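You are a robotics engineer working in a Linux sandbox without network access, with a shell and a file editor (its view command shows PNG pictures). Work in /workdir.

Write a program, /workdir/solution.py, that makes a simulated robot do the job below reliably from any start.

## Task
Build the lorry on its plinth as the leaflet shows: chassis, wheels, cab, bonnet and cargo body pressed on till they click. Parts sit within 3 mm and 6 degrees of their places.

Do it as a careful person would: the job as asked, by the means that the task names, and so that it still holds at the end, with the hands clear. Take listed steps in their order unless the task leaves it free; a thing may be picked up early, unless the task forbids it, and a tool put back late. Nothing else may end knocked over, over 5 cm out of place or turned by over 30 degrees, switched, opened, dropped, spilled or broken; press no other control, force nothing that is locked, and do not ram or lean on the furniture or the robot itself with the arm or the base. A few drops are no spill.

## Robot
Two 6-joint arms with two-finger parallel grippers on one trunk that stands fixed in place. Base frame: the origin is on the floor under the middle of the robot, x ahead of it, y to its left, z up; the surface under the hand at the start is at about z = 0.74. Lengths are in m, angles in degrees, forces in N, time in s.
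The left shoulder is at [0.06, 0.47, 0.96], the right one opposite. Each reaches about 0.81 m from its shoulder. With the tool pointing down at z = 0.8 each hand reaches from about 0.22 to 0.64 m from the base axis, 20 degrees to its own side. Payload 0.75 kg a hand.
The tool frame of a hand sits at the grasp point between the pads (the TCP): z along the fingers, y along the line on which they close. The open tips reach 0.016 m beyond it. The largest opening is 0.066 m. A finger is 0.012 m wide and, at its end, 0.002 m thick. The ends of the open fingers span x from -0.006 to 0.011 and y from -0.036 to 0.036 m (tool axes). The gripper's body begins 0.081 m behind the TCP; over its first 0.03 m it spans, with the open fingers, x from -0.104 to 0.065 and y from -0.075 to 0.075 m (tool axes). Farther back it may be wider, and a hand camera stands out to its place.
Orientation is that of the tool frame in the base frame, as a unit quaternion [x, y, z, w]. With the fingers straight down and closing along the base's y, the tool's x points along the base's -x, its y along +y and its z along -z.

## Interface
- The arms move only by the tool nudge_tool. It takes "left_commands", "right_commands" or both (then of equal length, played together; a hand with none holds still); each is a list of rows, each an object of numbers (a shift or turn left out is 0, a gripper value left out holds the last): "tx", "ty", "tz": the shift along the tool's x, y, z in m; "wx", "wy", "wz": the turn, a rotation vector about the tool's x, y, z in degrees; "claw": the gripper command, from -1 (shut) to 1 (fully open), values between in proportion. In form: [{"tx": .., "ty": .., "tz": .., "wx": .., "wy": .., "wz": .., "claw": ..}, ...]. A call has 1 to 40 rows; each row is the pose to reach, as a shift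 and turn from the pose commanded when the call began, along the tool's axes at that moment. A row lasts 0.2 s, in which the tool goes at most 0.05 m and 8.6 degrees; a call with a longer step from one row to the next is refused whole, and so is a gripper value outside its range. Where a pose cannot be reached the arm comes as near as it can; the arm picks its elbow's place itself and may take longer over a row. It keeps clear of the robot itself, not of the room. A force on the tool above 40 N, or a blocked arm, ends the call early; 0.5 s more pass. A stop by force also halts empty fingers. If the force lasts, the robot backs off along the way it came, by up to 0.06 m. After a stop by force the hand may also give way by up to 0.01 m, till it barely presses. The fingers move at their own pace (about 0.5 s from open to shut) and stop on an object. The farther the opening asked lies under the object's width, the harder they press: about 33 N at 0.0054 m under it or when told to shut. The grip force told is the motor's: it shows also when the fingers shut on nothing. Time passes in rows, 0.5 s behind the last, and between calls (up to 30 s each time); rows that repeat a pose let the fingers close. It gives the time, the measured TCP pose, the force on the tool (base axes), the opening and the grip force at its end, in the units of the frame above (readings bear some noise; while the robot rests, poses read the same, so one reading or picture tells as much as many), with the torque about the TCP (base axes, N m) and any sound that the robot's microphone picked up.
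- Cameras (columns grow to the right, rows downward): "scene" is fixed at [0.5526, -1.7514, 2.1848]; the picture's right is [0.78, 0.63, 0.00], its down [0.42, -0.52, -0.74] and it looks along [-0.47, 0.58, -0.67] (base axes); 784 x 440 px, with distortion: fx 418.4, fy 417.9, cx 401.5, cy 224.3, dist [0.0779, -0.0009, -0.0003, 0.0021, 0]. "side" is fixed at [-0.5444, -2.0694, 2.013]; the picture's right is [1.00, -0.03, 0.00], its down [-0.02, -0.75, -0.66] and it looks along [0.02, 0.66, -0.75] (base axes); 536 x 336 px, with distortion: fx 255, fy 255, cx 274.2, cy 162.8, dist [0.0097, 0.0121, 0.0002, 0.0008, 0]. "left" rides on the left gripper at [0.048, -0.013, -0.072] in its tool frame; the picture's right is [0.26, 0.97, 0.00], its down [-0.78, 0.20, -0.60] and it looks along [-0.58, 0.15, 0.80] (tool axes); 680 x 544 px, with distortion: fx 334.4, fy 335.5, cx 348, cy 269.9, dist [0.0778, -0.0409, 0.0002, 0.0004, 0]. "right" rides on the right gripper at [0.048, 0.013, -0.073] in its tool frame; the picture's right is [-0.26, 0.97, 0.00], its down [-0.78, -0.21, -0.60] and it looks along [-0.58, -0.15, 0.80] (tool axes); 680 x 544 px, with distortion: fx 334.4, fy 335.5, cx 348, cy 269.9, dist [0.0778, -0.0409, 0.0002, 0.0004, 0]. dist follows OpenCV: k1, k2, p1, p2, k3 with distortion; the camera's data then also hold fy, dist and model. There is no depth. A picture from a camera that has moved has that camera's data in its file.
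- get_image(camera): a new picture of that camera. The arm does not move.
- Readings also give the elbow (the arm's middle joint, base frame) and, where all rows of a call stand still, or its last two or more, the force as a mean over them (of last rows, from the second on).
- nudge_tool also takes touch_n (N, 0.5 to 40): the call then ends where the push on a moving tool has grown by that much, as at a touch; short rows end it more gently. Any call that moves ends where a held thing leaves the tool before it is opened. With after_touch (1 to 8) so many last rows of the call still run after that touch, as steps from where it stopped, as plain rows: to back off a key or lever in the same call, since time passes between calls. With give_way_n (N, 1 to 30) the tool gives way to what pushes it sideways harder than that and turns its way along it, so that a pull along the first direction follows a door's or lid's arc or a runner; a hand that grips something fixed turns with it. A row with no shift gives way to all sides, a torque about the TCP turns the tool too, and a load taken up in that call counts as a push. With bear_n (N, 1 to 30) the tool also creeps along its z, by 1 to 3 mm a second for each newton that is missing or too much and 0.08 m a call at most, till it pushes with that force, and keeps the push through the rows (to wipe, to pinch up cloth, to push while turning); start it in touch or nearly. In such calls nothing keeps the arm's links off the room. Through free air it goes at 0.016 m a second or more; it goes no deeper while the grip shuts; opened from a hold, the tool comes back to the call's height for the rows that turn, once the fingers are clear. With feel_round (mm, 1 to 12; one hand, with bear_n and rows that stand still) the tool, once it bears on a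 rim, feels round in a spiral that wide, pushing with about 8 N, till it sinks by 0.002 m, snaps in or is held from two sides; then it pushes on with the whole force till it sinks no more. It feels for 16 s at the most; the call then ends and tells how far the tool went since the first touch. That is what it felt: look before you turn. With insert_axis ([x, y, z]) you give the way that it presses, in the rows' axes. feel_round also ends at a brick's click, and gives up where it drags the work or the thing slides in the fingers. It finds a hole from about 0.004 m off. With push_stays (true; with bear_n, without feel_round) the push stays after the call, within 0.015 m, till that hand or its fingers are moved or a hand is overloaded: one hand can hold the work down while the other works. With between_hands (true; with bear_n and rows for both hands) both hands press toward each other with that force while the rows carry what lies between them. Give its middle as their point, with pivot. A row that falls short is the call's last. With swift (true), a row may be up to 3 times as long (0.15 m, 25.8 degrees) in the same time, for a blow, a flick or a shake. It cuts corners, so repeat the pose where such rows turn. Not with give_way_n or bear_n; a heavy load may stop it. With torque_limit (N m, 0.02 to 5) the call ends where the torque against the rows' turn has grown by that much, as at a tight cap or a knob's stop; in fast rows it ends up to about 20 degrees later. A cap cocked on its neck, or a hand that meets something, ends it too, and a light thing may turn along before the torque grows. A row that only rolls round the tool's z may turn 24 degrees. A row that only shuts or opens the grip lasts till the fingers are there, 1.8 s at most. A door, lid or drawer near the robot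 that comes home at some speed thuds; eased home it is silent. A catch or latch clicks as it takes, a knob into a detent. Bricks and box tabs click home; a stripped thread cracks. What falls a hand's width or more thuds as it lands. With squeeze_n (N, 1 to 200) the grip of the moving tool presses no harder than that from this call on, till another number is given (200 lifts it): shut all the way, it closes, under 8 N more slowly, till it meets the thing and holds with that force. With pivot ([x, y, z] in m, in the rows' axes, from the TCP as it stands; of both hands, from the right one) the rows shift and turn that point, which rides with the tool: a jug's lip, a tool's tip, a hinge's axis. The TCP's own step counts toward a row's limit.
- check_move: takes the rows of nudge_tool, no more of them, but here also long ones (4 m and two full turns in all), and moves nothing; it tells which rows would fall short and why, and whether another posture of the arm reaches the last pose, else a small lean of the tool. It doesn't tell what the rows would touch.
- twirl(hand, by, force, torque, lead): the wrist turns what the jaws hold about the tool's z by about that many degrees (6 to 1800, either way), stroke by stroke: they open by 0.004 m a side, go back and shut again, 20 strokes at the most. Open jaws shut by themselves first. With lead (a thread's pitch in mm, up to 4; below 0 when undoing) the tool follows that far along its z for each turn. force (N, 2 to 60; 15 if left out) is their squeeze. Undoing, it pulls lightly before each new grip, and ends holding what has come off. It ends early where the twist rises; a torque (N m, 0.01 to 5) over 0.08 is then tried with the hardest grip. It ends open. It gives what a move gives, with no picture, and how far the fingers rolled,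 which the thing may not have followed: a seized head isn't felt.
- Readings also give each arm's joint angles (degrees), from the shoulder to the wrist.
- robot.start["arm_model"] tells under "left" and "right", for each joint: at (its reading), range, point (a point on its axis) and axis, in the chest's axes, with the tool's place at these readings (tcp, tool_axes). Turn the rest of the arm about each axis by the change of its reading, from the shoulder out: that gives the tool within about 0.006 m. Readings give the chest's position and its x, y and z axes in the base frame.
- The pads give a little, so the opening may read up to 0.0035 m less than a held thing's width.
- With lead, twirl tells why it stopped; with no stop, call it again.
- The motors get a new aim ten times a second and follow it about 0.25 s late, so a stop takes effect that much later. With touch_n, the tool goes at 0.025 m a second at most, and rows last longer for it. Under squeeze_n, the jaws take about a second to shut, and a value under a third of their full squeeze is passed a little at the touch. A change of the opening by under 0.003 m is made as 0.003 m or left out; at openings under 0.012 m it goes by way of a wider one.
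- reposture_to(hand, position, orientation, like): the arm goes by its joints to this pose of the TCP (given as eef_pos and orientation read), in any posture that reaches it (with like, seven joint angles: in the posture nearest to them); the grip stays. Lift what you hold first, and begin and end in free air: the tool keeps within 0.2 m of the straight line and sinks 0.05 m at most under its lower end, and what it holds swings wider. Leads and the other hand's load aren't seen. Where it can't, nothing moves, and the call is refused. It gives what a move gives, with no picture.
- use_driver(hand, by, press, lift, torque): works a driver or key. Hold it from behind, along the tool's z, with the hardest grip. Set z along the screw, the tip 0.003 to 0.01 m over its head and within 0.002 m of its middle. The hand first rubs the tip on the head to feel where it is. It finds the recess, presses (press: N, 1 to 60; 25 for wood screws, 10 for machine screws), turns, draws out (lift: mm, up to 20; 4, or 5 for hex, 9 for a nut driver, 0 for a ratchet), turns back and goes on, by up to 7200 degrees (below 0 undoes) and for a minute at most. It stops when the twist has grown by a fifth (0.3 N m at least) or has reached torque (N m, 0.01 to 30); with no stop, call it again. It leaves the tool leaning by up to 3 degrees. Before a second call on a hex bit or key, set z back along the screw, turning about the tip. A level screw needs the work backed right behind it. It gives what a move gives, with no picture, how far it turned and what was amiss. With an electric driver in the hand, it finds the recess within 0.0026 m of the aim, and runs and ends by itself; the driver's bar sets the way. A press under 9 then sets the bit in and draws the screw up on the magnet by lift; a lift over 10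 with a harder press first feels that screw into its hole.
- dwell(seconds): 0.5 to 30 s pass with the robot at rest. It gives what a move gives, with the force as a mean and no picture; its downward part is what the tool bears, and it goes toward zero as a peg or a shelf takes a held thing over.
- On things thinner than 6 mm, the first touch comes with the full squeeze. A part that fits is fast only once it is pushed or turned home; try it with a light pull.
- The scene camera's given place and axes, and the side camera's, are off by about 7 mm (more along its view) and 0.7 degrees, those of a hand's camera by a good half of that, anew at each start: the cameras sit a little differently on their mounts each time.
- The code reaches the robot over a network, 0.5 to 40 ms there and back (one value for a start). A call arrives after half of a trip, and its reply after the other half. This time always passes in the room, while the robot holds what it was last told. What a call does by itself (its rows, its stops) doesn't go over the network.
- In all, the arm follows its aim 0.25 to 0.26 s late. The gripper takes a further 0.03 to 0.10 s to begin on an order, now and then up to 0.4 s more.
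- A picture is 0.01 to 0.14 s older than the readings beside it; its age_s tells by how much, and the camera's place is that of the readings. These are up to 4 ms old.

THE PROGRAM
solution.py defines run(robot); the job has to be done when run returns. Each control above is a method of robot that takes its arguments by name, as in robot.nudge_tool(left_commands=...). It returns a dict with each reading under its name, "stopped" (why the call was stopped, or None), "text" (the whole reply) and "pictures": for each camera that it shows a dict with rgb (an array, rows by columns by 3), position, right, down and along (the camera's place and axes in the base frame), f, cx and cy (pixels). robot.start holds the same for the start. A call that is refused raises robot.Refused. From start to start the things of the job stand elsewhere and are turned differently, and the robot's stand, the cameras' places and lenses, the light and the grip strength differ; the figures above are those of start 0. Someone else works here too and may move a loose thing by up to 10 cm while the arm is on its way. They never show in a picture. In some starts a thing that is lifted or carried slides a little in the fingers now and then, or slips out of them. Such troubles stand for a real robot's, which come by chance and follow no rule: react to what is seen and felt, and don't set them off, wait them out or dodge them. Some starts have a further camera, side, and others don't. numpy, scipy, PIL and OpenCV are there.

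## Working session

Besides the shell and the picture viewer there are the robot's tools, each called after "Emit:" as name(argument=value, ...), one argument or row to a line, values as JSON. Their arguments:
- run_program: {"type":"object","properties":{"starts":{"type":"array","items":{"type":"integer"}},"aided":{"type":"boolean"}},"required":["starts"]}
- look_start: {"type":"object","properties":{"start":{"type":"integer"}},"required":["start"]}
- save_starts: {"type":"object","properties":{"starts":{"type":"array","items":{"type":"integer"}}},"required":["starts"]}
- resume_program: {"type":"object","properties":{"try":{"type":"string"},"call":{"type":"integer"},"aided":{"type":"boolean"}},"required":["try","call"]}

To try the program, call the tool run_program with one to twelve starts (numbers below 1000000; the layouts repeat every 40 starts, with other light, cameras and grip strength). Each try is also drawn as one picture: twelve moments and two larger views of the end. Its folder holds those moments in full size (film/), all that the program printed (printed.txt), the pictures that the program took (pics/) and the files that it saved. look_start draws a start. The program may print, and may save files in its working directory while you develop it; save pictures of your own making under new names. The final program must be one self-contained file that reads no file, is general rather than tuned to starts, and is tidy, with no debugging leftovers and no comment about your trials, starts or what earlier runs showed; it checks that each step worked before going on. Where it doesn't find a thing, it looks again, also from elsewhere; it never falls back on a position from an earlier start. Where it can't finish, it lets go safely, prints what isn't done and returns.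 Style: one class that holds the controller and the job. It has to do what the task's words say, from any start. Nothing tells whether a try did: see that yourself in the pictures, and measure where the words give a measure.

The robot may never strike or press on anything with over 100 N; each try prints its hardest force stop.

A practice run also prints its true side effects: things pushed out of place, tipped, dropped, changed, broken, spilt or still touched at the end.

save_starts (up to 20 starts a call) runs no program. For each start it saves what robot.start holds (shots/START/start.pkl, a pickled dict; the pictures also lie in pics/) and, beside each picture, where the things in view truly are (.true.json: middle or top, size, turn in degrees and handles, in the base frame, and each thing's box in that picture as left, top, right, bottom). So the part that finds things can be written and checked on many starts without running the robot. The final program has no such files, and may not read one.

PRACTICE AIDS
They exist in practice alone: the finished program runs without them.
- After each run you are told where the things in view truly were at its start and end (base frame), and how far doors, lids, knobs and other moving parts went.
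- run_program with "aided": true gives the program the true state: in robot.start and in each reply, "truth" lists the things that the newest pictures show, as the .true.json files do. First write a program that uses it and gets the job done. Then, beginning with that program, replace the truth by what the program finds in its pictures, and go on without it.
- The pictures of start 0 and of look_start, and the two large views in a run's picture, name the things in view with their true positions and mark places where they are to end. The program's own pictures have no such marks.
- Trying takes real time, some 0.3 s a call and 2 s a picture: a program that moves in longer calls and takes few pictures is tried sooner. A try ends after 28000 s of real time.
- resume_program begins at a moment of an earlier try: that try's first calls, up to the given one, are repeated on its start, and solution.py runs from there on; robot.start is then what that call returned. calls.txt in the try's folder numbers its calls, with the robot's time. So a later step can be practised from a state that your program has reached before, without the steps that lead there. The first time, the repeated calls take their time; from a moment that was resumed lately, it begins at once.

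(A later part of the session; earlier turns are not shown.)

```bash
cd /workdir; python3 -c "
import json,glob,pickle
for s in range(40):
    d=pickle.load(open(f'shots/{s}/start.pkl','rb'))
    th={}
    for f in glob.glob(f'shots/{s}/pics/*.true.json'):
        for t in json.load(open(f))['things']:
            th[(t['name'],tuple(t['centre']))]=t
    print(s,d['left_eef_pos'],d['right_eef_pos'],d['pictures']['scene']['position'], d['arm_model']['left']['point'][1], d['chest position'])
    print('   ',' | '.join('%s %.3f %.3f %d%s'%(k[0].replace('lorry ','')[:6],k[1][0],k[1][1],t['yaw'],'' if not t['tilt'] else ' T%d'%t['tilt']) for k,t in sorted(th.items())))
"; which python3; python3 -V; python3 -m pip list 2>/dev/null; ls $(python3 -c "import numpy,os;print(os.path.dirname(os.path.dirname(numpy.__file__)))")
```

```text
0 [0.3379, 0.4358, 0.9897] [0.2895, -0.0121, 1.0148] [ 0.5526 -1.7514  2.1848] [0.06, 0.47, 0.0] [-0.0002, -0.0, 0.96]
    cab ro 0.602 -0.057 -85 | cargo  0.397 -0.078 -85 | bonnet 0.477 0.401 -90 | cab 0.628 0.385 -90 | chassi 0.508 0.267 -90 | engine 0.388 0.367 -90 | fuel t 0.632 0.493 -90 | radiat 0.382 0.437 -90 | seat 0.558 0.445 -90 | seat 0.558 0.507 -90 | windsc 0.635 -0.176 -85 | oil dr 0.339 -0.225 -103 | oil dr 0.504 -0.059 -134 | slate  0.505 0.102 -92 | steeri 0.471 0.552 -15 | tailga 0.593 -0.180 -85
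1 [0.3183, 0.3609, 1.0424] [0.3989, -0.5925, 0.9372] [0.9048 0.1252 2.1955] [0.06, 0.47, 0.0] [-0.0001, 0.0, 0.96]
    cab ro 0.553 -0.140 -91 | cargo  0.347 -0.139 -91 | bonnet 0.427 0.351 -90 | cab 0.578 0.335 -90 | chassi 0.458 0.217 -90 | engine 0.338 0.317 -90 | fuel t 0.593 0.442 -168 | radiat 0.353 0.383 -137 | seat 0.503 0.368 77 | seat 0.510 0.492 170 | windsc 0.573 -0.262 -91 | oil dr 0.465 -0.118 -91 | oil dr 0.482 -0.300 74 | slate  0.463 0.061 -91 | steeri 0.520 0.417 155 | tailga 0.531 -0.261 -91
2 [0.3534, 0.4568, 0.9898] [0.2867, 0.037, 0.95] [-1.7229 -2.093   1.8097] [0.06, 0.47, 0.0] [-0.0001, -0.0001, 0.96]
    cab ro 0.514 -0.122 -86 | cargo  0.298 -0.130 -5 | bonnet 0.377 0.351 -90 | cab 0.528 0.335 -90 | chassi 0.408 0.217 -90 | engine 0.288 0.317 -90 | fuel t 0.532 0.443 -90 | radiat 0.371 0.517 175 T90 | seat 0.458 0.395 -90 | seat 0.458 0.457 -90 | wheel 0.292 0.453 150 T90 | windsc 0.544 -0.242 -86 | oil dr 0.407 -0.075 -87 | slate  0.404 0.054 -92 | steeri 0.458 0.323 -90 | tailga 0.502 -0.245 -86
3 [0.2965, 0.4219, 1.0443] [0.2875, 0.0316, 0.9504] [-0.1426  0.0193  1.4792] [0.06, 0.47, 0.0] [-0.0002, 0.0002, 0.9601]
    cab ro 0.478 -0.131 -90 | cargo  0.272 -0.108 -91 | bonnet 0.327 0.351 -90 | cab 0.478 0.335 -90 | chassi 0.365 0.188 91 | engine 0.433 0.502 -167 T14 | fuel t 0.482 0.443 -90 | radiat 0.265 0.483 -7 | seat 0.392 0.429 152 | seat 0.443 0.436 100 | windsc 0.500 -0.253 -90 | oil dr 0.402 -0.144 48 | oil dr 0.420 -0.303 -130 | slate  0.362 0.045 -89 | steeri 0.391 0.288 71 | tailga 0.458 -0.253 -90
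4 [0.3937, 0.3795, 1.0051] [0.2866, -0.0461, 1.0612] [ 0.6037 -1.9961  1.8518] [0.06, 0.47, 0.0] [-0.0001, 0.0001, 0.96]
    cab ro 0.578 -0.131 -90 | cargo  0.372 -0.133 -90 | bonnet 0.427 0.351 -90 | cab 0.578 0.335 -90 | chassi 0.458 0.217 -90 | engine 0.513 0.461 -3 | fuel t 0.582 0.443 -90 | radiat 0.346 0.367 134 | seat 0.357 0.290 -175 | seat 0.502 0.300 -36 | windsc 0.600 -0.253 -90 | oil dr 0.476 -0.273 -74 | oil dr 0.513 -0.088 -134 | slate  0.458 0.047 -98 | steeri 0.427 0.499 154 | tailga 0.558 -0.253 -90
5 [0.3316, 0.3513, 1.0345] [0.2857, 0.0444, 0.9503] [ 0.6353 -1.4527  2.3153] [0.06, 0.47, 0.0] [-0.0001, 0.0, 0.9601]
    cab ro 0.522 -0.083 -88 | cargo  0.284 -0.067 -2 | bonnet 0.377 0.401 -90 | cab 0.528 0.385 -90 | chassi 0.408 0.267 -90 | engine 0.267 0.415 78 | fuel t 0.532 0.493 -90 | radiat 0.383 0.549 7 | seat 0.459 0.432 -45 | seat 0.477 0.524 -55 | windsc 0.549 -0.204 -88 | oil dr 0.266 -0.220 68 | oil dr 0.452 -0.076 -115 | slate  0.400 0.106 -94 | steeri 0.458 0.373 -90 | tailga 0.507 -0.206 -88
6 [0.334, 0.2991, 1.028] [0.3536, -0.0099, 0.9844] [ 0.673  -1.8401  2.0311] [0.06, 0.47, 0.0] [-0.0001, -0.0, 0.9599]
    cab ro 0.566 -0.091 148 | cargo  0.338 -0.123 -136 | bonnet 0.427 0.351 -90 | cab 0.578 0.335 -90 | chassi 0.458 0.217 -90 | engine 0.338 0.317 -90 | fuel t 0.615 0.444 -65 | radiat 0.332 0.387 -90 | seat 0.508 0.375 -27 | seat 0.541 0.482 -51 | windsc 0.585 -0.252 -91 | oil dr 0.481 -0.245 92 | oil dr 0.514 -0.039 178 T90 | slate  0.464 0.064 -91 | steeri 0.500 0.305 128 | tailga 0.543 -0.251 -91
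7 [0.3596, 0.4532, 1.0792] [0.4094, -0.5579, 0.9383] [0.6859 0.2185 2.2814] [0.06, 0.47, 0.0] [0.0001, 0.0, 0.96]
    cab ro 0.528 -0.081 -90 | cargo  0.322 -0.083 -90 | bonnet 0.377 0.401 -90 | cab 0.528 0.385 -90 | chassi 0.408 0.267 -90 | engine 0.273 0.362 -15 | fuel t 0.532 0.493 -90 | radiat 0.326 0.531 1 | seat 0.458 0.445 -90 | seat 0.493 0.522 11 | windsc 0.550 -0.203 -90 | oil dr 0.441 -0.023 -73 | oil dr 0.523 -0.330 170 | slate  0.415 0.087 -90 | steeri 0.458 0.373 -90 | tailga 0.508 -0.203 -90
8 [0.3197, 0.4168, 1.0302] [0.4031, -0.5809, 0.9404] [0.8211 0.1726 2.3222] [0.06, 0.47, 0.0] [0.0, 0.0001, 0.96]
    cab ro 0.569 -0.112 -91 | cargo  0.363 -0.111 -91 | bonnet 0.427 0.351 -90 | cab 0.578 0.335 -90 | chassi 0.458 0.217 -90 | engine 0.312 0.331 105 | fuel t 0.582 0.443 -90 | radiat 0.332 0.387 -90 | seat 0.464 0.522 -93 T90 | seat 0.528 0.465 -7 | windsc 0.590 -0.234 -91 | oil dr 0.478 -0.315 37 | oil dr 0.488 -0.056 -103 | slate  0.477 0.054 -90 | steeri 0.498 0.291 -10 | tailga 0.548 -0.233 -91
9 [0.319, 0.4484, 1.0103] [0.2859, 0.0448, 0.9502] [ 0.8197 -1.5397  2.0697] [0.06, 0.47, 0.0] [-0.0, 0.0001, 0.9598]
    cab ro 0.528 -0.081 -90 | cargo  0.289 -0.082 176 | bonnet 0.377 0.401 -90 | cab 0.528 0.385 -90 | chassi 0.408 0.267 -90 | engine 0.288 0.367 -90 | fuel t 0.532 0.493 -90 | radiat 0.378 0.475 1 | seat 0.290 0.424 40 | seat 0.467 0.502 13 | windsc 0.550 -0.203 -90 | oil dr 0.436 -0.022 -65 | oil dr 0.508 -0.300 -177 | slate  0.408 0.093 -92 | steeri 0.464 0.343 72 | tailga 0.508 -0.203 -90
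10 [0.3213, 0.3601, 1.0071] [0.289, 0.0168, 0.9505] [ 0.8143 -2.0148  1.459 ] [0.06, 0.47, 0.0] [0.0001, 0.0001, 0.96]
    cab ro 0.578 -0.089 -92 | cargo  0.338 -0.054 -8 | bonnet 0.427 0.401 -90 | cab 0.578 0.385 -90 | chassi 0.458 0.267 -90 | engine 0.313 0.360 150 | fuel t 0.604 0.486 117 | radiat 0.430 0.586 -6 T90 | seat 0.330 0.542 172 | seat 0.496 0.470 6 | windsc 0.596 -0.212 -92 | oil dr 0.484 -0.101 -129 | oil dr 0.515 -0.284 -43 | slate  0.456 0.108 -91 | steeri 0.503 0.405 95 | tailga 0.554 -0.210 -92
11 [0.3588, 0.2947, 1.0219] [0.3535, 0.0039, 0.9804] [ 0.9527 -1.2868  2.2967] [0.06, 0.47, 0.0] [-0.0, 0.0, 0.96]
    cab ro 0.666 -0.113 -104 | cargo  0.430 -0.128 101 | bonnet 0.527 0.351 -90 | cab 0.678 0.335 -90 | chassi 0.558 0.217 -90 | engine 0.438 0.317 -90 | fuel t 0.682 0.443 -90 | radiat 0.457 0.413 175 | seat 0.447 0.517 -100 T90 | seat 0.589 0.505 176 | windsc 0.700 -0.253 -90 | oil dr 0.554 -0.199 127 | oil dr 0.590 -0.111 -90 | slate  0.555 0.055 -92 | steeri 0.590 0.288 18 | tailga 0.658 -0.253 -90
12 [0.4132, 0.4096, 0.9962] [0.4063, -0.5707, 0.9413] [-1.2894  0.4328  2.2174] [0.06, 0.47, 0.0] [-0.0001, -0.0, 0.96]
    cab ro 0.528 -0.081 -90 | cargo  0.393 -0.067 -93 | bonnet 0.377 0.401 -90 | cab 0.528 0.385 -90 | chassi 0.408 0.267 -90 | engine 0.288 0.367 -90 | fuel t 0.568 0.475 122 | radiat 0.261 0.450 59 | seat 0.456 0.431 -173 | seat 0.509 0.568 -85 T90 | wheel 0.292 0.503 150 T90 | windsc 0.550 -0.203 -90 | oil dr 0.429 -0.183 -7 | oil dr 0.480 0.015 -6 T66 | slate  0.408 0.100 -88 | tailga 0.508 -0.203 -90
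13 [0.3808, 0.4385, 1.0379] [0.4018, -0.5847, 0.9377] [-0.1267  0.0088  1.494 ] [0.06, 0.47, 0.0] [0.0001, 0.0, 0.96]
    cab ro 0.570 -0.134 -90 | cargo  0.393 -0.121 -132 | bonnet 0.427 0.351 -90 | cab 0.572 0.328 16 T90 | chassi 0.458 0.217 -90 | engine 0.338 0.317 -90 | fuel t 0.616 0.453 176 | radiat 0.353 0.360 20 | seat 0.410 0.531 -1 T90 | seat 0.508 0.520 -19 T90 | windsc 0.592 -0.256 -90 | oil dr 0.511 -0.083 -176 | oil dr 0.526 -0.365 -85 | slate  0.465 0.045 -90 | steeri 0.487 0.321 -177 | tailga 0.550 -0.256 -90
14 [0.3485, 0.4538, 1.0449] [0.4013, -0.5867, 0.937] [-0.1324  0.006   1.4866] [0.06, 0.47, 0.0] [-0.0001, 0.0001, 0.9601]
    cab ro 0.578 -0.131 -90 | cargo  0.372 -0.133 -90 | bonnet 0.427 0.351 -90 | cab 0.578 0.335 -90 | chassi 0.458 0.217 -90 | engine 0.338 0.317 -90 | fuel t 0.594 0.455 24 | radiat 0.369 0.489 -11 | seat 0.362 0.388 85 | seat 0.433 0.525 -101 T90 | windsc 0.600 -0.253 -90 | oil dr 0.468 -0.282 77 | oil dr 0.498 -0.045 136 T66 | slate  0.459 0.043 -91 | steeri 0.500 0.293 -133 | tailga 0.558 -0.253 -90
15 [0.4579, 0.3856, 0.9844] [0.3526, -0.0323, 1.0301] [-1.2766 -2.1156  1.2872] [0.06, 0.47, 0.0] [0.0002, 0.0, 0.96]
    cab ro 0.614 -0.132 -89 | cargo  0.408 -0.137 -89 | bonnet 0.462 0.328 -87 | cab 0.629 0.328 -89 | chassi 0.512 0.207 -89 | engine 0.389 0.304 -89 | fuel t 0.630 0.436 -89 | radiat 0.375 0.381 39 | seat 0.412 0.513 -19 T90 | seat 0.586 0.406 -60 | windsc 0.638 -0.253 -89 | oil dr 0.500 -0.085 158 | oil dr 0.611 -0.391 79 | slate  0.513 0.040 -85 | steeri 0.527 0.320 -93 | tailga 0.596 -0.254 -89
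16 [0.4233, 0.3886, 0.9806] [0.396, -0.6041, 0.9865] [-1.2663 -2.1081  1.3483] [0.06, 0.47, 0.0] [0.0, -0.0001, 0.9599]
    cab ro 0.583 -0.131 0 | cargo  0.434 -0.122 -116 | bonnet 0.477 0.351 -90 | cab 0.628 0.335 -90 | chassi 0.508 0.217 -90 | engine 0.388 0.317 -90 | fuel t 0.632 0.443 -90 | radiat 0.401 0.362 149 | seat 0.475 0.502 -49 T21 | seat 0.570 0.522 -92 T90 | wheel 0.392 0.453 150 T90 | windsc 0.647 -0.265 -92 | oil dr 0.387 -0.278 85 | slate  0.527 0.055 -90 | steeri 0.547 0.353 -84 | tailga 0.605 -0.264 -92
17 [0.3806, 0.3771, 1.0248] [0.2897, 0.0074, 1.0067] [ 0.8642 -1.2864  2.295 ] [0.06, 0.47, 0.0] [-0.0001, 0.0, 0.96]
    cab ro 0.578 -0.131 -90 | cargo  0.372 -0.133 -90 | bonnet 0.429 0.333 75 | cab 0.578 0.335 -90 | chassi 0.458 0.217 -90 | engine 0.338 0.317 -90 | fuel t 0.582 0.443 -90 | radiat 0.341 0.400 8 | seat 0.417 0.523 -75 T90 | seat 0.492 0.453 -63 | windsc 0.600 -0.253 -90 | oil dr 0.338 -0.301 27 | oil dr 0.505 -0.127 19 | slate  0.456 0.024 -88 | steeri 0.520 0.395 -110 | tailga 0.558 -0.253 -90
18 [0.3499, 0.3281, 0.9806] [0.2896, -0.006, 1.0031] [-1.3389  0.4136  2.1011] [0.06, 0.47, 0.0] [-0.0002, 0.0001, 0.9599]
    cab ro 0.548 -0.088 -165 | cargo  0.319 -0.127 159 | bonnet 0.427 0.351 -90 | cab 0.578 0.335 -90 | chassi 0.458 0.217 -90 | engine 0.358 0.311 153 | fuel t 0.614 0.446 -179 | radiat 0.332 0.387 -90 | seat 0.511 0.405 -131 | seat 0.531 0.506 170 T21 | windsc 0.572 -0.249 -90 | oil dr 0.458 -0.090 146 | oil dr 0.579 -0.338 -156 | slate  0.458 0.056 -87 | steeri 0.497 0.359 -102 | tailga 0.530 -0.249 -90
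19 [0.3503, 0.4156, 1.0772] [0.2904, 0.0054, 1.0398] [-0.1306  0.0079  1.489 ] [0.06, 0.47, 0.0] [0.0001, -0.0001, 0.9599]
    cab ro 0.578 -0.081 -90 | cargo  0.365 -0.059 -68 | bonnet 0.427 0.401 -90 | cab 0.578 0.385 -90 | chassi 0.458 0.267 -90 | engine 0.316 0.356 -155 | fuel t 0.582 0.493 -90 | radiat 0.377 0.567 109 T96 | seat 0.358 0.432 107 | seat 0.492 0.521 170 | windsc 0.600 -0.203 -90 | oil dr 0.510 -0.237 96 | oil dr 0.520 -0.059 90 | slate  0.465 0.101 -91 | steeri 0.501 0.366 -170 | tailga 0.558 -0.203 -90
20 [0.3778, 0.3586, 0.9981] [0.2898, -0.0063, 1.0557] [-0.2994 -2.2002  1.9468] [0.06, 0.47, 0.0] [-0.0001, 0.0001, 0.9601]
    cab ro 0.667 -0.097 -178 | cargo  0.472 -0.133 -90 | bonnet 0.527 0.351 -90 | cab 0.678 0.335 -90 | chassi 0.558 0.217 -90 | engine 0.420 0.307 145 | fuel t 0.682 0.443 -90 | radiat 0.432 0.387 -90 | seat 0.469 0.547 -173 T121 | seat 0.591 0.457 133 | windsc 0.700 -0.253 -90 | oil dr 0.508 -0.226 40 | oil dr 0.563 -0.102 -63 | slate  0.564 0.053 -84 | steeri 0.608 0.323 -90 | tailga 0.658 -0.253 -90
21 [0.3477, 0.3626, 1.0069] [0.2896, -0.0164, 1.0191] [ 0.9245 -2.0536  2.1289] [0.06, 0.47, 0.0] [-0.0, 0.0, 0.96]
    cab ro 0.570 -0.139 -89 | cargo  0.374 -0.138 168 | bonnet 0.427 0.351 -90 | cab 0.578 0.335 -90 | chassi 0.471 0.203 -85 | engine 0.312 0.298 -52 | fuel t 0.607 0.449 106 | radiat 0.368 0.303 -87 | seat 0.405 0.504 -53 T19 | seat 0.508 0.395 -90 | windsc 0.594 -0.260 -89 | oil dr 0.486 -0.094 21 | oil dr 0.565 -0.397 98 | slate  0.475 0.046 -89 | steeri 0.365 0.363 -72 | tailga 0.552 -0.261 -89
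22 [0.3547, 0.449, 0.9968] [0.2873, 0.0322, 0.9501] [ 0.2524 -2.0925  1.9864] [0.06, 0.47, 0.0] [0.0002, 0.0002, 0.9601]
    cab ro 0.578 -0.131 -90 | cargo  0.372 -0.133 -90 | bonnet 0.427 0.351 -90 | cab 0.578 0.335 -90 | chassi 0.458 0.217 -90 | engine 0.338 0.317 -90 | fuel t 0.582 0.443 -90 | radiat 0.318 0.396 25 | seat 0.321 0.518 26 T90 | seat 0.536 0.433 -138 | windsc 0.600 -0.253 -90 | oil dr 0.471 -0.095 -158 | oil dr 0.543 -0.375 94 | slate  0.451 0.057 -93 | steeri 0.487 0.386 -91 | tailga 0.558 -0.253 -90
23 [0.3713, 0.4431, 0.9755] [0.399, -0.5936, 0.9384] [-0.7102 -2.2019  1.8338] [0.06, 0.47, 0.0] [-0.0002, 0.0001, 0.9601]
    cab ro 0.566 -0.123 -88 | cargo  0.361 -0.139 -91 | bonnet 0.427 0.351 -90 | cab 0.578 0.335 -90 | chassi 0.458 0.217 -90 | engine 0.340 0.303 -79 | fuel t 0.618 0.445 -122 | radiat 0.312 0.372 -123 | seat 0.508 0.457 -90 | seat 0.541 0.409 -80 | windsc 0.586 -0.264 -91 | oil dr 0.504 -0.118 -74 | oil dr 0.566 -0.352 113 | slate  0.458 0.057 -86 | steeri 0.501 0.342 -147 | tailga 0.544 -0.263 -91
24 [0.3453, 0.3459, 0.9993] [0.3959, -0.6048, 0.9747] [-0.1157  0.0213  1.5078] [0.06, 0.47, 0.0] [-0.0001, -0.0001, 0.9599]
    cab ro 0.578 -0.110 106 | cargo  0.372 -0.133 -90 | bonnet 0.427 0.351 -90 | cab 0.578 0.335 -90 | chassi 0.458 0.217 -90 | engine 0.338 0.317 -90 | fuel t 0.610 0.425 153 | radiat 0.518 0.475 129 | seat 0.315 0.396 36 | seat 0.428 0.520 -105 T90 | windsc 0.600 -0.253 -90 | oil dr 0.471 -0.041 -142 T65 | oil dr 0.501 -0.196 179 | slate  0.465 0.045 -90 | steeri 0.508 0.323 -90 | tailga 0.558 -0.253 -90
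25 [0.3711, 0.4429, 0.9889] [0.29, 0.0007, 0.9991] [ 0.4062 -1.8788  2.1319] [0.06, 0.47, 0.0] [0.0001, 0.0, 0.9602]
    cab ro 0.578 -0.131 -90 | cargo  0.329 -0.135 95 | bonnet 0.427 0.351 -90 | cab 0.578 0.335 -90 | chassi 0.458 0.217 -90 | engine 0.470 0.509 -85 T19 | fuel t 0.594 0.440 -23 | radiat 0.325 0.523 -4 T90 | seat 0.324 0.413 6 | seat 0.404 0.506 -68 T18 | windsc 0.600 -0.253 -90 | oil dr 0.462 -0.118 1 | oil dr 0.503 -0.247 119 | slate  0.450 0.037 -90 | steeri 0.511 0.291 1 | tailga 0.558 -0.253 -90
26 [0.393, 0.433, 1.038] [0.3991, -0.5924, 0.9377] [0.8467 0.3832 2.0843] [0.06, 0.47, 0.0] [0.0002, 0.0002, 0.9602]
    cab ro 0.578 -0.131 -90 | cargo  0.372 -0.133 -90 | bonnet 0.427 0.351 -90 | cab 0.578 0.335 -90 | chassi 0.458 0.217 -90 | engine 0.338 0.317 -90 | fuel t 0.594 0.426 89 | radiat 0.338 0.366 -177 | seat 0.377 0.504 -174 | seat 0.496 0.472 129 | windsc 0.600 -0.253 -90 | oil dr 0.281 -0.392 2 | oil dr 0.506 -0.123 -23 | slate  0.457 0.051 -94 | steeri 0.297 0.511 18 T83 | tailga 0.558 -0.253 -90
27 [0.4415, 0.3853, 1.0494] [0.2897, 0.0079, 1.0368] [ 0.7206 -1.9046  1.8899] [0.06, 0.47, 0.0] [0.0, -0.0001, 0.9601]
    cab ro 0.570 -0.119 176 | cargo  0.372 -0.133 -90 | bonnet 0.427 0.351 -90 | cab 0.580 0.326 72 T90 | chassi 0.458 0.217 -90 | engine 0.338 0.317 -90 | fuel t 0.582 0.443 -90 | radiat 0.332 0.387 -90 | seat 0.498 0.483 70 | seat 0.525 0.416 173 | windsc 0.600 -0.253 -90 | oil dr 0.322 -0.243 40 | oil dr 0.473 -0.090 28 | slate  0.453 0.029 -88 | steeri 0.396 0.511 -161 T84 | tailga 0.558 -0.253 -90
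28 [0.3963, 0.4325, 1.023] [0.287, 0.0345, 0.9501] [ 0.7221 -1.5185  2.186 ] [0.06, 0.47, 0.0] [0.0, 0.0002, 0.96]
    cab ro 0.468 -0.121 -102 | cargo  0.272 -0.129 -91 | bonnet 0.326 0.389 -5 | cab 0.478 0.335 -90 | chassi 0.358 0.217 -90 | engine 0.231 0.327 -168 | fuel t 0.482 0.443 -90 | radiat 0.324 0.295 169 | seat 0.293 0.491 179 | seat 0.421 0.504 -52 T19 | windsc 0.499 -0.252 -91 | oil dr 0.369 -0.072 -15 | oil dr 0.453 -0.363 -135 | slate  0.370 0.053 -91 | steeri 0.352 0.498 -168 | tailga 0.457 -0.251 -91
29 [0.307, 0.3306, 1.0718] [0.289, 0.0064, 0.9509] [ 0.9326 -2.0946  2.1411] [0.06, 0.47, 0.0] [0.0, 0.0, 0.96]
    cab ro 0.625 -0.150 -166 | cargo  0.369 -0.133 93 | bonnet 0.473 0.329 -87 | cab 0.624 0.320 -87 | chassi 0.509 0.197 -87 | engine 0.401 0.306 -76 | fuel t 0.655 0.414 -125 | radiat 0.376 0.361 -87 | seat 0.551 0.377 -87 | seat 0.580 0.462 -111 | windsc 0.650 -0.253 -90 | oil dr 0.557 -0.074 -108 | oil dr 0.700 -0.379 -102 T90 | slate  0.507 0.042 -89 | steeri 0.514 0.498 145 | tailga 0.608 -0.253 -90
30 [0.358, 0.4209, 1.0193] [0.3997, -0.5919, 0.9396] [-1.1234  0.3813  2.305 ] [0.06, 0.47, 0.0] [-0.0, -0.0001, 0.9601]
    cab ro 0.575 -0.097 -21 | cargo  0.367 -0.132 -93 | bonnet 0.427 0.351 -90 | cab 0.578 0.335 -90 | chassi 0.458 0.217 -90 | engine 0.322 0.300 -146 | fuel t 0.582 0.443 -90 | radiat 0.337 0.372 -34 | seat 0.409 0.523 -38 T90 | seat 0.514 0.382 76 | windsc 0.589 -0.264 -93 | oil dr 0.353 -0.228 -22 | oil dr 0.485 -0.089 -14 | slate  0.451 0.053 -93 | steeri 0.502 0.303 26 | tailga 0.547 -0.262 -93
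31 [0.3478, 0.4706, 1.0452] [0.2894, 0.0179, 0.9501] [0.8425 0.4202 2.0937] [0.06, 0.47, 0.0] [-0.0001, -0.0001, 0.9599]
    cab ro 0.528 -0.081 -90 | cargo  0.322 -0.083 -90 | bonnet 0.377 0.401 -90 | cab 0.528 0.385 -90 | chassi 0.428 0.262 92 | engine 0.288 0.367 -90 | fuel t 0.532 0.493 -90 | radiat 0.468 0.494 2 | seat 0.438 0.580 -71 T90 | seat 0.458 0.445 -90 | windsc 0.550 -0.203 -90 | oil dr 0.427 -0.031 169 | oil dr 0.496 -0.303 -46 | slate  0.408 0.083 -91 | steeri 0.312 0.562 -34 T82 | tailga 0.508 -0.203 -90
32 [0.3684, 0.3196, 1.0182] [0.3498, -0.0559, 1.0203] [-1.5179  0.4771  1.8473] [0.06, 0.47, 0.0] [0.0, -0.0002, 0.9598]
    cab ro 0.551 -0.132 -87 | cargo  0.352 -0.130 -26 | bonnet 0.427 0.351 -90 | cab 0.578 0.335 -90 | chassi 0.458 0.217 -90 | engine 0.329 0.355 115 | fuel t 0.582 0.443 -90 | radiat 0.542 0.445 -101 | seat 0.515 0.360 38 | wheel 0.342 0.453 149 T90 | windsc 0.579 -0.253 -87 | oil dr 0.462 -0.116 -87 | oil dr 0.484 -0.379 15 | slate  0.478 0.065 -89 | steeri 0.517 0.306 -54 | tailga 0.537 -0.255 -87
33 [0.364, 0.3158, 0.9758] [0.3993, -0.5954, 0.9811] [-0.1387  0.0147  1.4816] [0.06, 0.47, 0.0] [0.0, -0.0, 0.9599]
    cab ro 0.563 -0.139 -83 | cargo  0.325 -0.121 -11 | bonnet 0.427 0.351 -90 | cab 0.578 0.335 -90 | chassi 0.458 0.217 -90 | engine 0.338 0.317 -90 | fuel t 0.582 0.443 -90 | radiat 0.454 0.524 -42 T90 | seat 0.508 0.457 -90 | seat 0.509 0.408 176 | windsc 0.579 -0.278 -95 | oil dr 0.472 -0.104 151 | oil dr 0.499 -0.401 92 | slate  0.470 0.043 -88 | steeri 0.490 0.303 -157 | tailga 0.538 -0.275 -95
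34 [0.3338, 0.332, 1.0195] [0.2883, -0.0279, 1.022] [-0.3223 -2.1373  2.0442] [0.06, 0.47, 0.0] [0.0001, -0.0001, 0.9599]
    cab ro 0.560 -0.105 45 | cargo  0.326 -0.136 -166 | bonnet 0.415 0.340 99 | cab 0.578 0.335 -90 | chassi 0.458 0.217 -90 | engine 0.319 0.316 -57 | fuel t 0.582 0.443 -90 | radiat 0.320 0.371 -135 | seat 0.366 0.508 96 T20 | seat 0.509 0.479 76 | windsc 0.586 -0.248 -88 | oil dr 0.412 -0.445 -5 T90 | oil dr 0.472 -0.109 -88 | slate  0.470 0.050 -91 | steeri 0.515 0.291 -127 | tailga 0.544 -0.249 -88
35 [0.2957, 0.3453, 1.0772] [0.3938, -0.6061, 0.9417] [-0.1195 -0.012   1.5054] [0.06, 0.47, 0.0] [-0.0001, -0.0001, 0.9602]
    cab ro 0.562 -0.139 -91 | cargo  0.319 -0.131 177 | bonnet 0.415 0.346 88 | cab 0.578 0.335 -90 | chassi 0.458 0.217 -90 | engine 0.323 0.324 15 | fuel t 0.582 0.443 -90 | radiat 0.342 0.408 -46 | seat 0.507 0.393 -146 | seat 0.541 0.531 -131 T90 | windsc 0.582 -0.261 -91 | oil dr 0.478 -0.278 -115 | oil dr 0.496 -0.104 33 | slate  0.476 0.028 -91 | steeri 0.435 0.513 -27 T84 | tailga 0.540 -0.260 -91
36 [0.4438, 0.3576, 1.0235] [0.3905, -0.6157, 0.9586] [ 0.7034 -1.9799  1.8543] [0.06, 0.47, 0.0] [0.0002, -0.0, 0.96]
    cab ro 0.678 -0.131 -90 | cargo  0.472 -0.133 -90 | bonnet 0.527 0.351 -90 | cab 0.678 0.335 -90 | chassi 0.558 0.217 -90 | engine 0.438 0.317 -90 | fuel t 0.682 0.443 -90 | radiat 0.432 0.387 -90 | seat 0.490 0.503 55 T20 | seat 0.605 0.349 62 | windsc 0.700 -0.253 -90 | oil dr 0.598 -0.085 -93 | oil dr 0.681 -0.361 -70 | slate  0.559 0.043 -84 | steeri 0.541 0.489 9 | tailga 0.658 -0.253 -90
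37 [0.2604, 0.3996, 0.982] [0.4096, -0.5611, 0.9617] [0.6845 0.4236 2.2479] [0.06, 0.47, 0.0] [0.0001, -0.0, 0.9601]
    cab ro 0.578 -0.081 -90 | cargo  0.372 -0.083 -90 | bonnet 0.427 0.401 -90 | cab 0.578 0.385 -90 | chassi 0.458 0.267 -90 | engine 0.328 0.358 174 | fuel t 0.582 0.493 -90 | radiat 0.322 0.571 -163 T90 | seat 0.508 0.445 -90 | seat 0.530 0.493 -25 | windsc 0.600 -0.203 -90 | oil dr 0.473 -0.083 2 | oil dr 0.518 -0.234 3 | slate  0.470 0.102 -94 | steeri 0.521 0.359 180 | tailga 0.558 -0.203 -90
38 [0.4011, 0.4031, 1.0363] [0.3528, -0.0282, 0.9902] [0.9116 0.2101 2.1889] [0.06, 0.47, 0.0] [-0.0002, -0.0001, 0.96]
    cab ro 0.568 -0.108 100 | cargo  0.372 -0.133 -90 | bonnet 0.427 0.351 -90 | cab 0.578 0.335 -90 | chassi 0.458 0.217 -90 | engine 0.338 0.317 -90 | fuel t 0.592 0.426 69 | radiat 0.489 0.298 86 | seat 0.352 0.379 -43 | seat 0.571 0.523 -14 T90 | windsc 0.600 -0.253 -90 | oil dr 0.457 -0.251 -53 | oil dr 0.480 -0.152 31 | slate  0.455 0.050 -90 | steeri 0.520 0.395 -44 | tailga 0.558 -0.253 -90
39 [0.3418, 0.3456, 0.9882] [0.2898, 0.0064, 1.0494] [0.8862 0.4143 2.1304] [0.06, 0.47, 0.0] [0.0002, 0.0001, 0.9598]
    cab ro 0.616 -0.128 -92 | cargo  0.411 -0.125 -92 | bonnet 0.477 0.351 -90 | cab 0.628 0.335 -90 | chassi 0.531 0.218 92 | engine 0.384 0.350 43 | fuel t 0.656 0.420 23 | radiat 0.553 0.487 -128 | seat 0.468 0.518 4 T90 | seat 0.564 0.414 25 | windsc 0.635 -0.251 -92 | oil dr 0.552 -0.115 -111 | oil dr 0.612 -0.331 -37 | slate  0.511 0.048 -85 | steeri 0.553 0.347 159 | tailga 0.593 -0.250 -92
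/bin/python3
Python 3.13.15
OpenGL
PIL
__pycache__
absl
absl_py-2.2.2.dist-info
etils
etils-1.12.0.dist-info
fsspec
fsspec-2024.12.0.dist-info
glfw
glfw-2.10.0.dist-info
importlib_resources
importlib_resources-6.4.4.dist-info
mujoco
mujoco-3.10.0.dist-info
mujoco.libs
numpy
numpy-2.3.5.dist-info
numpy.libs
pillow-12.3.0.dist-info
pillow.libs
pyopengl-3.1.10.dist-info
scipy
scipy-1.16.1.dist-info
scipy.libs
typing_extensions-4.15.0.dist-info
typing_extensions.py
zipp
zipp-3.21.0.dist-info
```

```bash
cd /workdir; ls; python3 -c "
import pickle,cv2,numpy as np
ims=[]
for s in [3,13,14,19]:
    d=pickle.load(open(f'shots/{s}/start.pkl','rb'))
    p=d['pictures']['scene']
    print(s,p['rgb'].shape,p['f'],p['along'])
    ims.append(cv2.resize(p['rgb'][...,::-1],(784,440)))
cv2.imwrite('/tmp/a.png',np.vstack([np.hstack(ims[:2]),np.hstack(ims[2:])]))
for s in range(40):
    d=pickle.load(open(f'shots/{s}/start.pkl','rb'))
    print(s,[(c,p['rgb'].shape[:2],p['f'],p['cx'],p['cy'],list(p.get('dist',[]))[:2] and np.round(p['dist'][:2],2).tolist(),p.get('model')) for c,p in d['pictures'].items() if c in ('left','right','scene')])
"
```

```text
pics
runs
shots
start0
3 (440, 784, 3) 300.3 [ 0.4395  0.1318 -0.8885]
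13 (440, 784, 3) 276.5 [ 0.6209  0.0678 -0.781 ]
14 (440, 784, 3) 347.0 [ 0.5469  0.0444 -0.836 ]
19 (440, 784, 3) 330.5 [ 0.571   0.0588 -0.8188]
0 [('scene', (440, 784), 418.4, 401.5, 224.3, [0.08, -0.0], 'radial'), ('right', (544, 680), 334.4, 348.0, 269.9, [0.08, -0.04], 'radial'), ('left', (544, 680), 334.4, 348.0, 269.9, [0.08, -0.04], 'radial')]
1 [('scene', (440, 784), 325.0, 401.5, 224.3, [0.08, -0.0], 'radial'), ('right', (544, 680), 334.4, 348.0, 269.9, [0.08, -0.04], 'radial'), ('left', (544, 680), 334.4, 348.0, 269.9, [0.08, -0.04], 'radial')]
2 [('scene', (440, 784), 393.8, 401.5, 224.3, [0.08, -0.0], 'radial'), ('right', (544, 680), 334.4, 348.0, 269.9, [0.08, -0.04], 'radial'), ('left', (544, 680), 334.4, 348.0, 269.9, [0.08, -0.04], 'radial')]
3 [('scene', (440, 784), 300.3, 401.5, 224.3, [0.08, -0.0], 'radial'), ('right', (544, 680), 334.4, 348.0, 269.9, [0.08, -0.04], 'radial'), ('left', (544, 680), 334.4, 348.0, 269.9, [0.08, -0.04], 'radial')]
4 [('scene', (440, 784), 401.0, 401.5, 224.3, [0.08, -0.0], 'radial'), ('right', (544, 680), 334.4, 348.0, 269.9, [0.08, -0.04], 'radial'), ('left', (544, 680), 334.4, 348.0, 269.9, [0.08, -0.04], 'radial')]
5 [('scene', (440, 784), 423.4, 401.5, 224.3, [0.08, -0.0], 'radial'), ('right', (544, 680), 334.4, 348.0, 269.9, [0.08, -0.04], 'radial'), ('left', (544, 680), 334.4, 348.0, 269.9, [0.08, -0.04], 'radial')]
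6 [('scene', (440, 784), 408.9, 401.5, 224.3, [0.08, -0.0], 'radial'), ('right', (544, 680), 334.4, 348.0, 269.9, [0.08, -0.04], 'radial'), ('left', (544, 680), 334.4, 348.0, 269.9, [0.08, -0.04], 'radial')]
7 [('scene', (440, 784), 287.9, 401.5, 224.3, [0.08, -0.0], 'radial'), ('right', (544, 680), 334.4, 348.0, 269.9, [0.08, -0.04], 'radial'), ('left', (544, 680), 334.4, 348.0, 269.9, [0.08, -0.04], 'radial')]
8 [('scene', (440, 784), 320.6, 401.5, 224.3, [0.08, -0.0], 'radial'), ('right', (544, 680), 334.4, 348.0, 269.9, [0.08, -0.04], 'radial'), ('left', (544, 680), 334.4, 348.0, 269.9, [0.08, -0.04], 'radial')]
9 [('scene', (440, 784), 415.3, 401.5, 224.3, [0.08, -0.0], 'radial'), ('right', (544, 680), 334.4, 348.0, 269.9, [0.08, -0.04], 'radial'), ('left', (544, 680), 334.4, 348.0, 269.9, [0.08, -0.04], 'radial')]
10 [('scene', (440, 784), 395.6, 401.5, 224.3, [0.08, -0.0], 'radial'), ('right', (544, 680), 334.4, 348.0, 269.9, [0.08, -0.04], 'radial'), ('left', (544, 680), 334.4, 348.0, 269.9, [0.08, -0.04], 'radial')]
11 [('scene', (440, 784), 417.4, 401.5, 224.3, [0.08, -0.0], 'radial'), ('right', (544, 680), 334.4, 348.0, 269.9, [0.08, -0.04], 'radial'), ('left', (544, 680), 334.4, 348.0, 269.9, [0.08, -0.04], 'radial')]
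12 [('scene', (440, 784), 416.2, 401.5, 224.3, [0.08, -0.0], 'radial'), ('right', (544, 680), 334.4, 348.0, 269.9, [0.08, -0.04], 'radial'), ('left', (544, 680), 334.4, 348.0, 269.9, [0.08, -0.04], 'radial')]
13 [('scene', (440, 784), 276.5, 401.5, 224.3, [0.08, -0.0], 'radial'), ('right', (544, 680), 334.4, 348.0, 269.9, [0.08, -0.04], 'radial'), ('left', (544, 680), 334.4, 348.0, 269.9, [0.08, -0.04], 'radial')]
14 [('scene', (440, 784), 347.0, 401.5, 224.3, [0.08, -0.0], 'radial'), ('right', (544, 680), 334.4, 348.0, 269.9, [0.08, -0.04], 'radial'), ('left', (544, 680), 334.4, 348.0, 269.9, [0.08, -0.04], 'radial')]
15 [('scene', (440, 784), 386.9, 401.5, 224.3, [0.08, -0.0], 'radial'), ('right', (544, 680), 334.4, 348.0, 269.9, [0.08, -0.04], 'radial'), ('left', (544, 680), 334.4, 348.0, 269.9, [0.08, -0.04], 'radial')]
16 [('scene', (440, 784), 369.4, 401.5, 224.3, [0.08, -0.0], 'radial'), ('right', (544, 680), 334.4, 348.0, 269.9, [0.08, -0.04], 'radial'), ('left', (544, 680), 334.4, 348.0, 269.9, [0.08, -0.04], 'radial')]
17 [('scene', (440, 784), 428.7, 401.5, 224.3, [0.08, -0.0], 'radial'), ('right', (544, 680), 334.4, 348.0, 269.9, [0.08, -0.04], 'radial'), ('left', (544, 680), 334.4, 348.0, 269.9, [0.08, -0.04], 'radial')]
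18 [('scene', (440, 784), 413.6, 401.5, 224.3, [0.08, -0.0], 'radial'), ('right', (544, 680), 334.4, 348.0, 269.9, [0.08, -0.04], 'radial'), ('left', (544, 680), 334.4, 348.0, 269.9, [0.08, -0.04], 'radial')]
19 [('scene', (440, 784), 330.5, 401.5, 224.3, [0.08, -0.0], 'radial'), ('right', (544, 680), 334.4, 348.0, 269.9, [0.08, -0.04], 'radial'), ('left', (544, 680), 334.4, 348.0, 269.9, [0.08, -0.04], 'radial')]
20 [('scene', (440, 784), 384.3, 401.5, 224.3, [0.08, -0.0], 'radial'), ('right', (544, 680), 334.4, 348.0, 269.9, [0.08, -0.04], 'radial'), ('left', (544, 680), 334.4, 348.0, 269.9, [0.08, -0.04], 'radial')]
21 [('scene', (440, 784), 494.8, 401.5, 224.3, [0.08, -0.0], 'radial'), ('right', (544, 680), 334.4, 348.0, 269.9, [0.08, -0.04], 'radial'), ('left', (544, 680), 334.4, 348.0, 269.9, [0.08, -0.04], 'radial')]
22 [('scene', (440, 784), 410.0, 401.5, 224.3, [0.08, -0.0], 'radial'), ('right', (544, 680), 334.4, 348.0, 269.9, [0.08, -0.04], 'radial'), ('left', (544, 680), 334.4, 348.0, 269.9, [0.08, -0.04], 'radial')]
23 [('scene', (440, 784), 586.6, 401.5, 224.3, [0.08, -0.0], 'radial'), ('right', (544, 680), 334.4, 348.0, 269.9, [0.08, -0.04], 'radial'), ('left', (544, 680), 334.4, 348.0, 269.9, [0.08, -0.04], 'radial')]
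24 [('scene', (440, 784), 256.1, 401.5, 224.3, [0.08, -0.0], 'radial'), ('right', (544, 680), 334.4, 348.0, 269.9, [0.08, -0.04], 'radial'), ('left', (544, 680), 334.4, 348.0, 269.9, [0.08, -0.04], 'radial')]
25 [('scene', (440, 784), 412.5, 401.5, 224.3, [0.08, -0.0], 'radial'), ('right', (544, 680), 334.4, 348.0, 269.9, [0.08, -0.04], 'radial'), ('left', (544, 680), 334.4, 348.0, 269.9, [0.08, -0.04], 'radial')]
26 [('scene', (440, 784), 305.9, 401.5, 224.3, [0.08, -0.0], 'radial'), ('right', (544, 680), 334.4, 348.0, 269.9, [0.08, -0.04], 'radial'), ('left', (544, 680), 334.4, 348.0, 269.9, [0.08, -0.04], 'radial')]
27 [('scene', (440, 784), 401.9, 401.5, 224.3, [0.08, -0.0], 'radial'), ('right', (544, 680), 334.4, 348.0, 269.9, [0.08, -0.04], 'radial'), ('left', (544, 680), 334.4, 348.0, 269.9, [0.08, -0.04], 'radial')]
28 [('scene', (440, 784), 415.9, 401.5, 224.3, [0.08, -0.0], 'radial'), ('right', (544, 680), 334.4, 348.0, 269.9, [0.08, -0.04], 'radial'), ('left', (544, 680), 334.4, 348.0, 269.9, [0.08, -0.04], 'radial')]
29 [('scene', (440, 784), 497.8, 401.5, 224.3, [0.08, -0.0], 'radial'), ('right', (544, 680), 334.4, 348.0, 269.9, [0.08, -0.04], 'radial'), ('left', (544, 680), 334.4, 348.0, 269.9, [0.08, -0.04], 'radial')]
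30 [('scene', (440, 784), 425.5, 401.5, 224.3, [0.08, -0.0], 'radial'), ('right', (544, 680), 334.4, 348.0, 269.9, [0.08, -0.04], 'radial'), ('left', (544, 680), 334.4, 348.0, 269.9, [0.08, -0.04], 'radial')]
31 [('scene', (440, 784), 316.1, 401.5, 224.3, [0.08, -0.0], 'radial'), ('right', (544, 680), 334.4, 348.0, 269.9, [0.08, -0.04], 'radial'), ('left', (544, 680), 334.4, 348.0, 269.9, [0.08, -0.04], 'radial')]
32 [('scene', (440, 784), 426.0, 401.5, 224.3, [0.08, -0.0], 'radial'), ('right', (544, 680), 334.4, 348.0, 269.9, [0.08, -0.04], 'radial'), ('left', (544, 680), 334.4, 348.0, 269.9, [0.08, -0.04], 'radial')]
33 [('scene', (440, 784), 268.2, 401.5, 224.3, [0.08, -0.0], 'radial'), ('right', (544, 680), 334.4, 348.0, 269.9, [0.08, -0.04], 'radial'), ('left', (544, 680), 334.4, 348.0, 269.9, [0.08, -0.04], 'radial')]
34 [('scene', (440, 784), 386.3, 401.5, 224.3, [0.08, -0.0], 'radial'), ('right', (544, 680), 334.4, 348.0, 269.9, [0.08, -0.04], 'radial'), ('left', (544, 680), 334.4, 348.0, 269.9, [0.08, -0.04], 'radial')]
35 [('scene', (440, 784), 282.4, 401.5, 224.3, [0.08, -0.0], 'radial'), ('right', (544, 680), 334.4, 348.0, 269.9, [0.08, -0.04], 'radial'), ('left', (544, 680), 334.4, 348.0, 269.9, [0.08, -0.04], 'radial')]
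36 [('scene', (440, 784), 402.3, 401.5, 224.3, [0.08, -0.0], 'radial'), ('right', (544, 680), 334.4, 348.0, 269.9, [0.08, -0.04], 'radial'), ('left', (544, 680), 334.4, 348.0, 269.9, [0.08, -0.04], 'radial')]
37 [('scene', (440, 784), 279.7, 401.5, 224.3, [0.08, -0.0], 'radial'), ('right', (544, 680), 334.4, 348.0, 269.9, [0.08, -0.04], 'radial'), ('left', (544, 680), 334.4, 348.0, 269.9, [0.08, -0.04], 'radial')]
38 [('scene', (440, 784), 322.7, 401.5, 224.3, [0.08, -0.0], 'radial'), ('right', (544, 680), 334.4, 348.0, 269.9, [0.08, -0.04], 'radial'), ('left', (544, 680), 334.4, 348.0, 269.9, [0.08, -0.04], 'radial')]
39 [('scene', (440, 784), 300.6, 401.5, 224.3, [0.08, -0.0], 'radial'), ('right', (544, 680), 334.4, 348.0, 269.9, [0.08, -0.04], 'radial'), ('left', (544, 680), 334.4, 348.0, 269.9, [0.08, -0.04], 'radial')]
```

View /tmp/a.png

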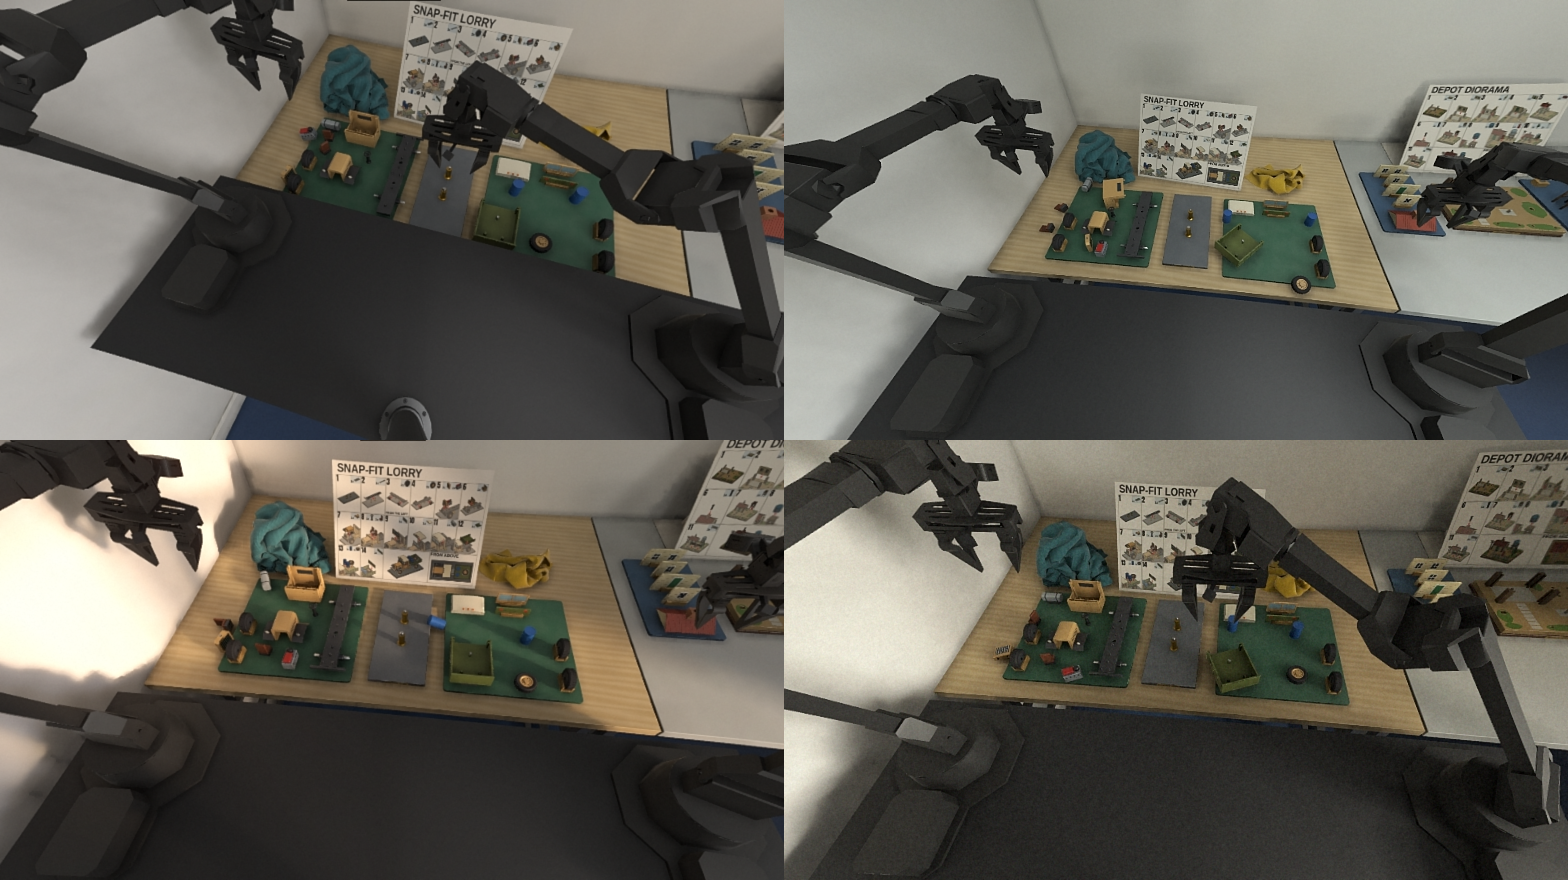

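```bash
mkdir -p /workdir/dev; cd /workdir; cat > dev/base0.py <<'EOF'
import numpy as np, cv2, pickle, time
from scipy.spatial.transform import Rotation as Rot
DOWN=np.diag([-1.,1,-1])
def Rz(a): return Rot.from_euler('z',a,degrees=True).as_matrix()
def Ry(a): return Rot.from_euler('y',a,degrees=True).as_matrix()
def Rx(a): return Rot.from_euler('x',a,degrees=True).as_matrix()
class B:
    def __init__(s,robot):
        s.r=robot; s.last=robot.start; s.cmd={}; s.log=[]
        for h in ('left','right'): s.cmd[h]=s.meas(h)
    def meas(s,h): return np.array(s.last[h+'_eef_pos']),Rot.from_quat(s.last[h+'_orientation']).as_matrix()
    def go(s,h,p,R,claw=None,step=0.04,hold=2,**kw):
        p=np.array(p,float)
        while True:
            p0,R0=s.cmd[h]
            d=R0.T@(p-p0); w=Rot.from_matrix(R0.T@R).as_rotvec(degrees=True)
            n=int(max(1,np.ceil(np.linalg.norm(d)/step),np.ceil(np.linalg.norm(w)/8)))
            m=min(n,40-hold)
            rows=[]
            for i in list(range(1,m+1))+[m]*hold:
                f=i/n
                r=dict(zip(('tx','ty','tz','wx','wy','wz'),map(float,np.r_[d*f,w*f])))
                if claw is not None: r['claw']=claw
                rows.append(r)
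            s.last=s.r.nudge_tool(**{h+'_commands':rows},**kw)
            f=m/n
            s.cmd[h]=(p0+R0@d*f,R0@Rot.from_rotvec(w*f,degrees=True).as_matrix())
            pm,Rm=s.meas(h)
            print(h,'cmd',s.cmd[h][0].round(4),'err mm',((pm-s.cmd[h][0])*1e3).round(1),'rot',Rot.from_matrix(Rm@s.cmd[h][1].T).as_rotvec(degrees=True).round(2),'F',s.last[h+'_force'],'q',s.last[h+'_joint angles'],s.last['stopped'],list(s.last.get('pictures',{})))
            if m==n or s.last['stopped']: return s.last
    def pic(s,h,tag=''):
        r=s.r.get_image(camera=h)
        s.log.append(dict(tag=tag,hand=h,pic=r['pictures'][h],read={k:v for k,v in s.last.items() if k!='pictures'},truth=r.get('truth')))
        return r
    def save(s): pickle.dump((s.r.start,s.log),open('log.pkl','wb'))
EOF
cat dev/base0.py > solution.py; cat >> solution.py <<'EOF'
def run(robot):
    b=B(robot)
    print(dir(robot))
    print(robot.start.get('truth'))
    r=b.go('right',[0.35,-0.3,1.02],DOWN)
    print(r['text']); print(r.keys())
    r=b.pic('right'); print(r['text'],r.keys())
    for z in (1.02,0.95,0.90):
        for y in (0.2,0.1,0.0):
            b.go('left',[0.58,y,z],Rz(-15)@Ry(-35)@DOWN); b.pic('left')
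    b.go('left',[0.45,0.1,0.98],Rz(-15)@Ry(-35)@DOWN); b.pic('left')
    b.save()
EOF
```

```text
(no output)
```

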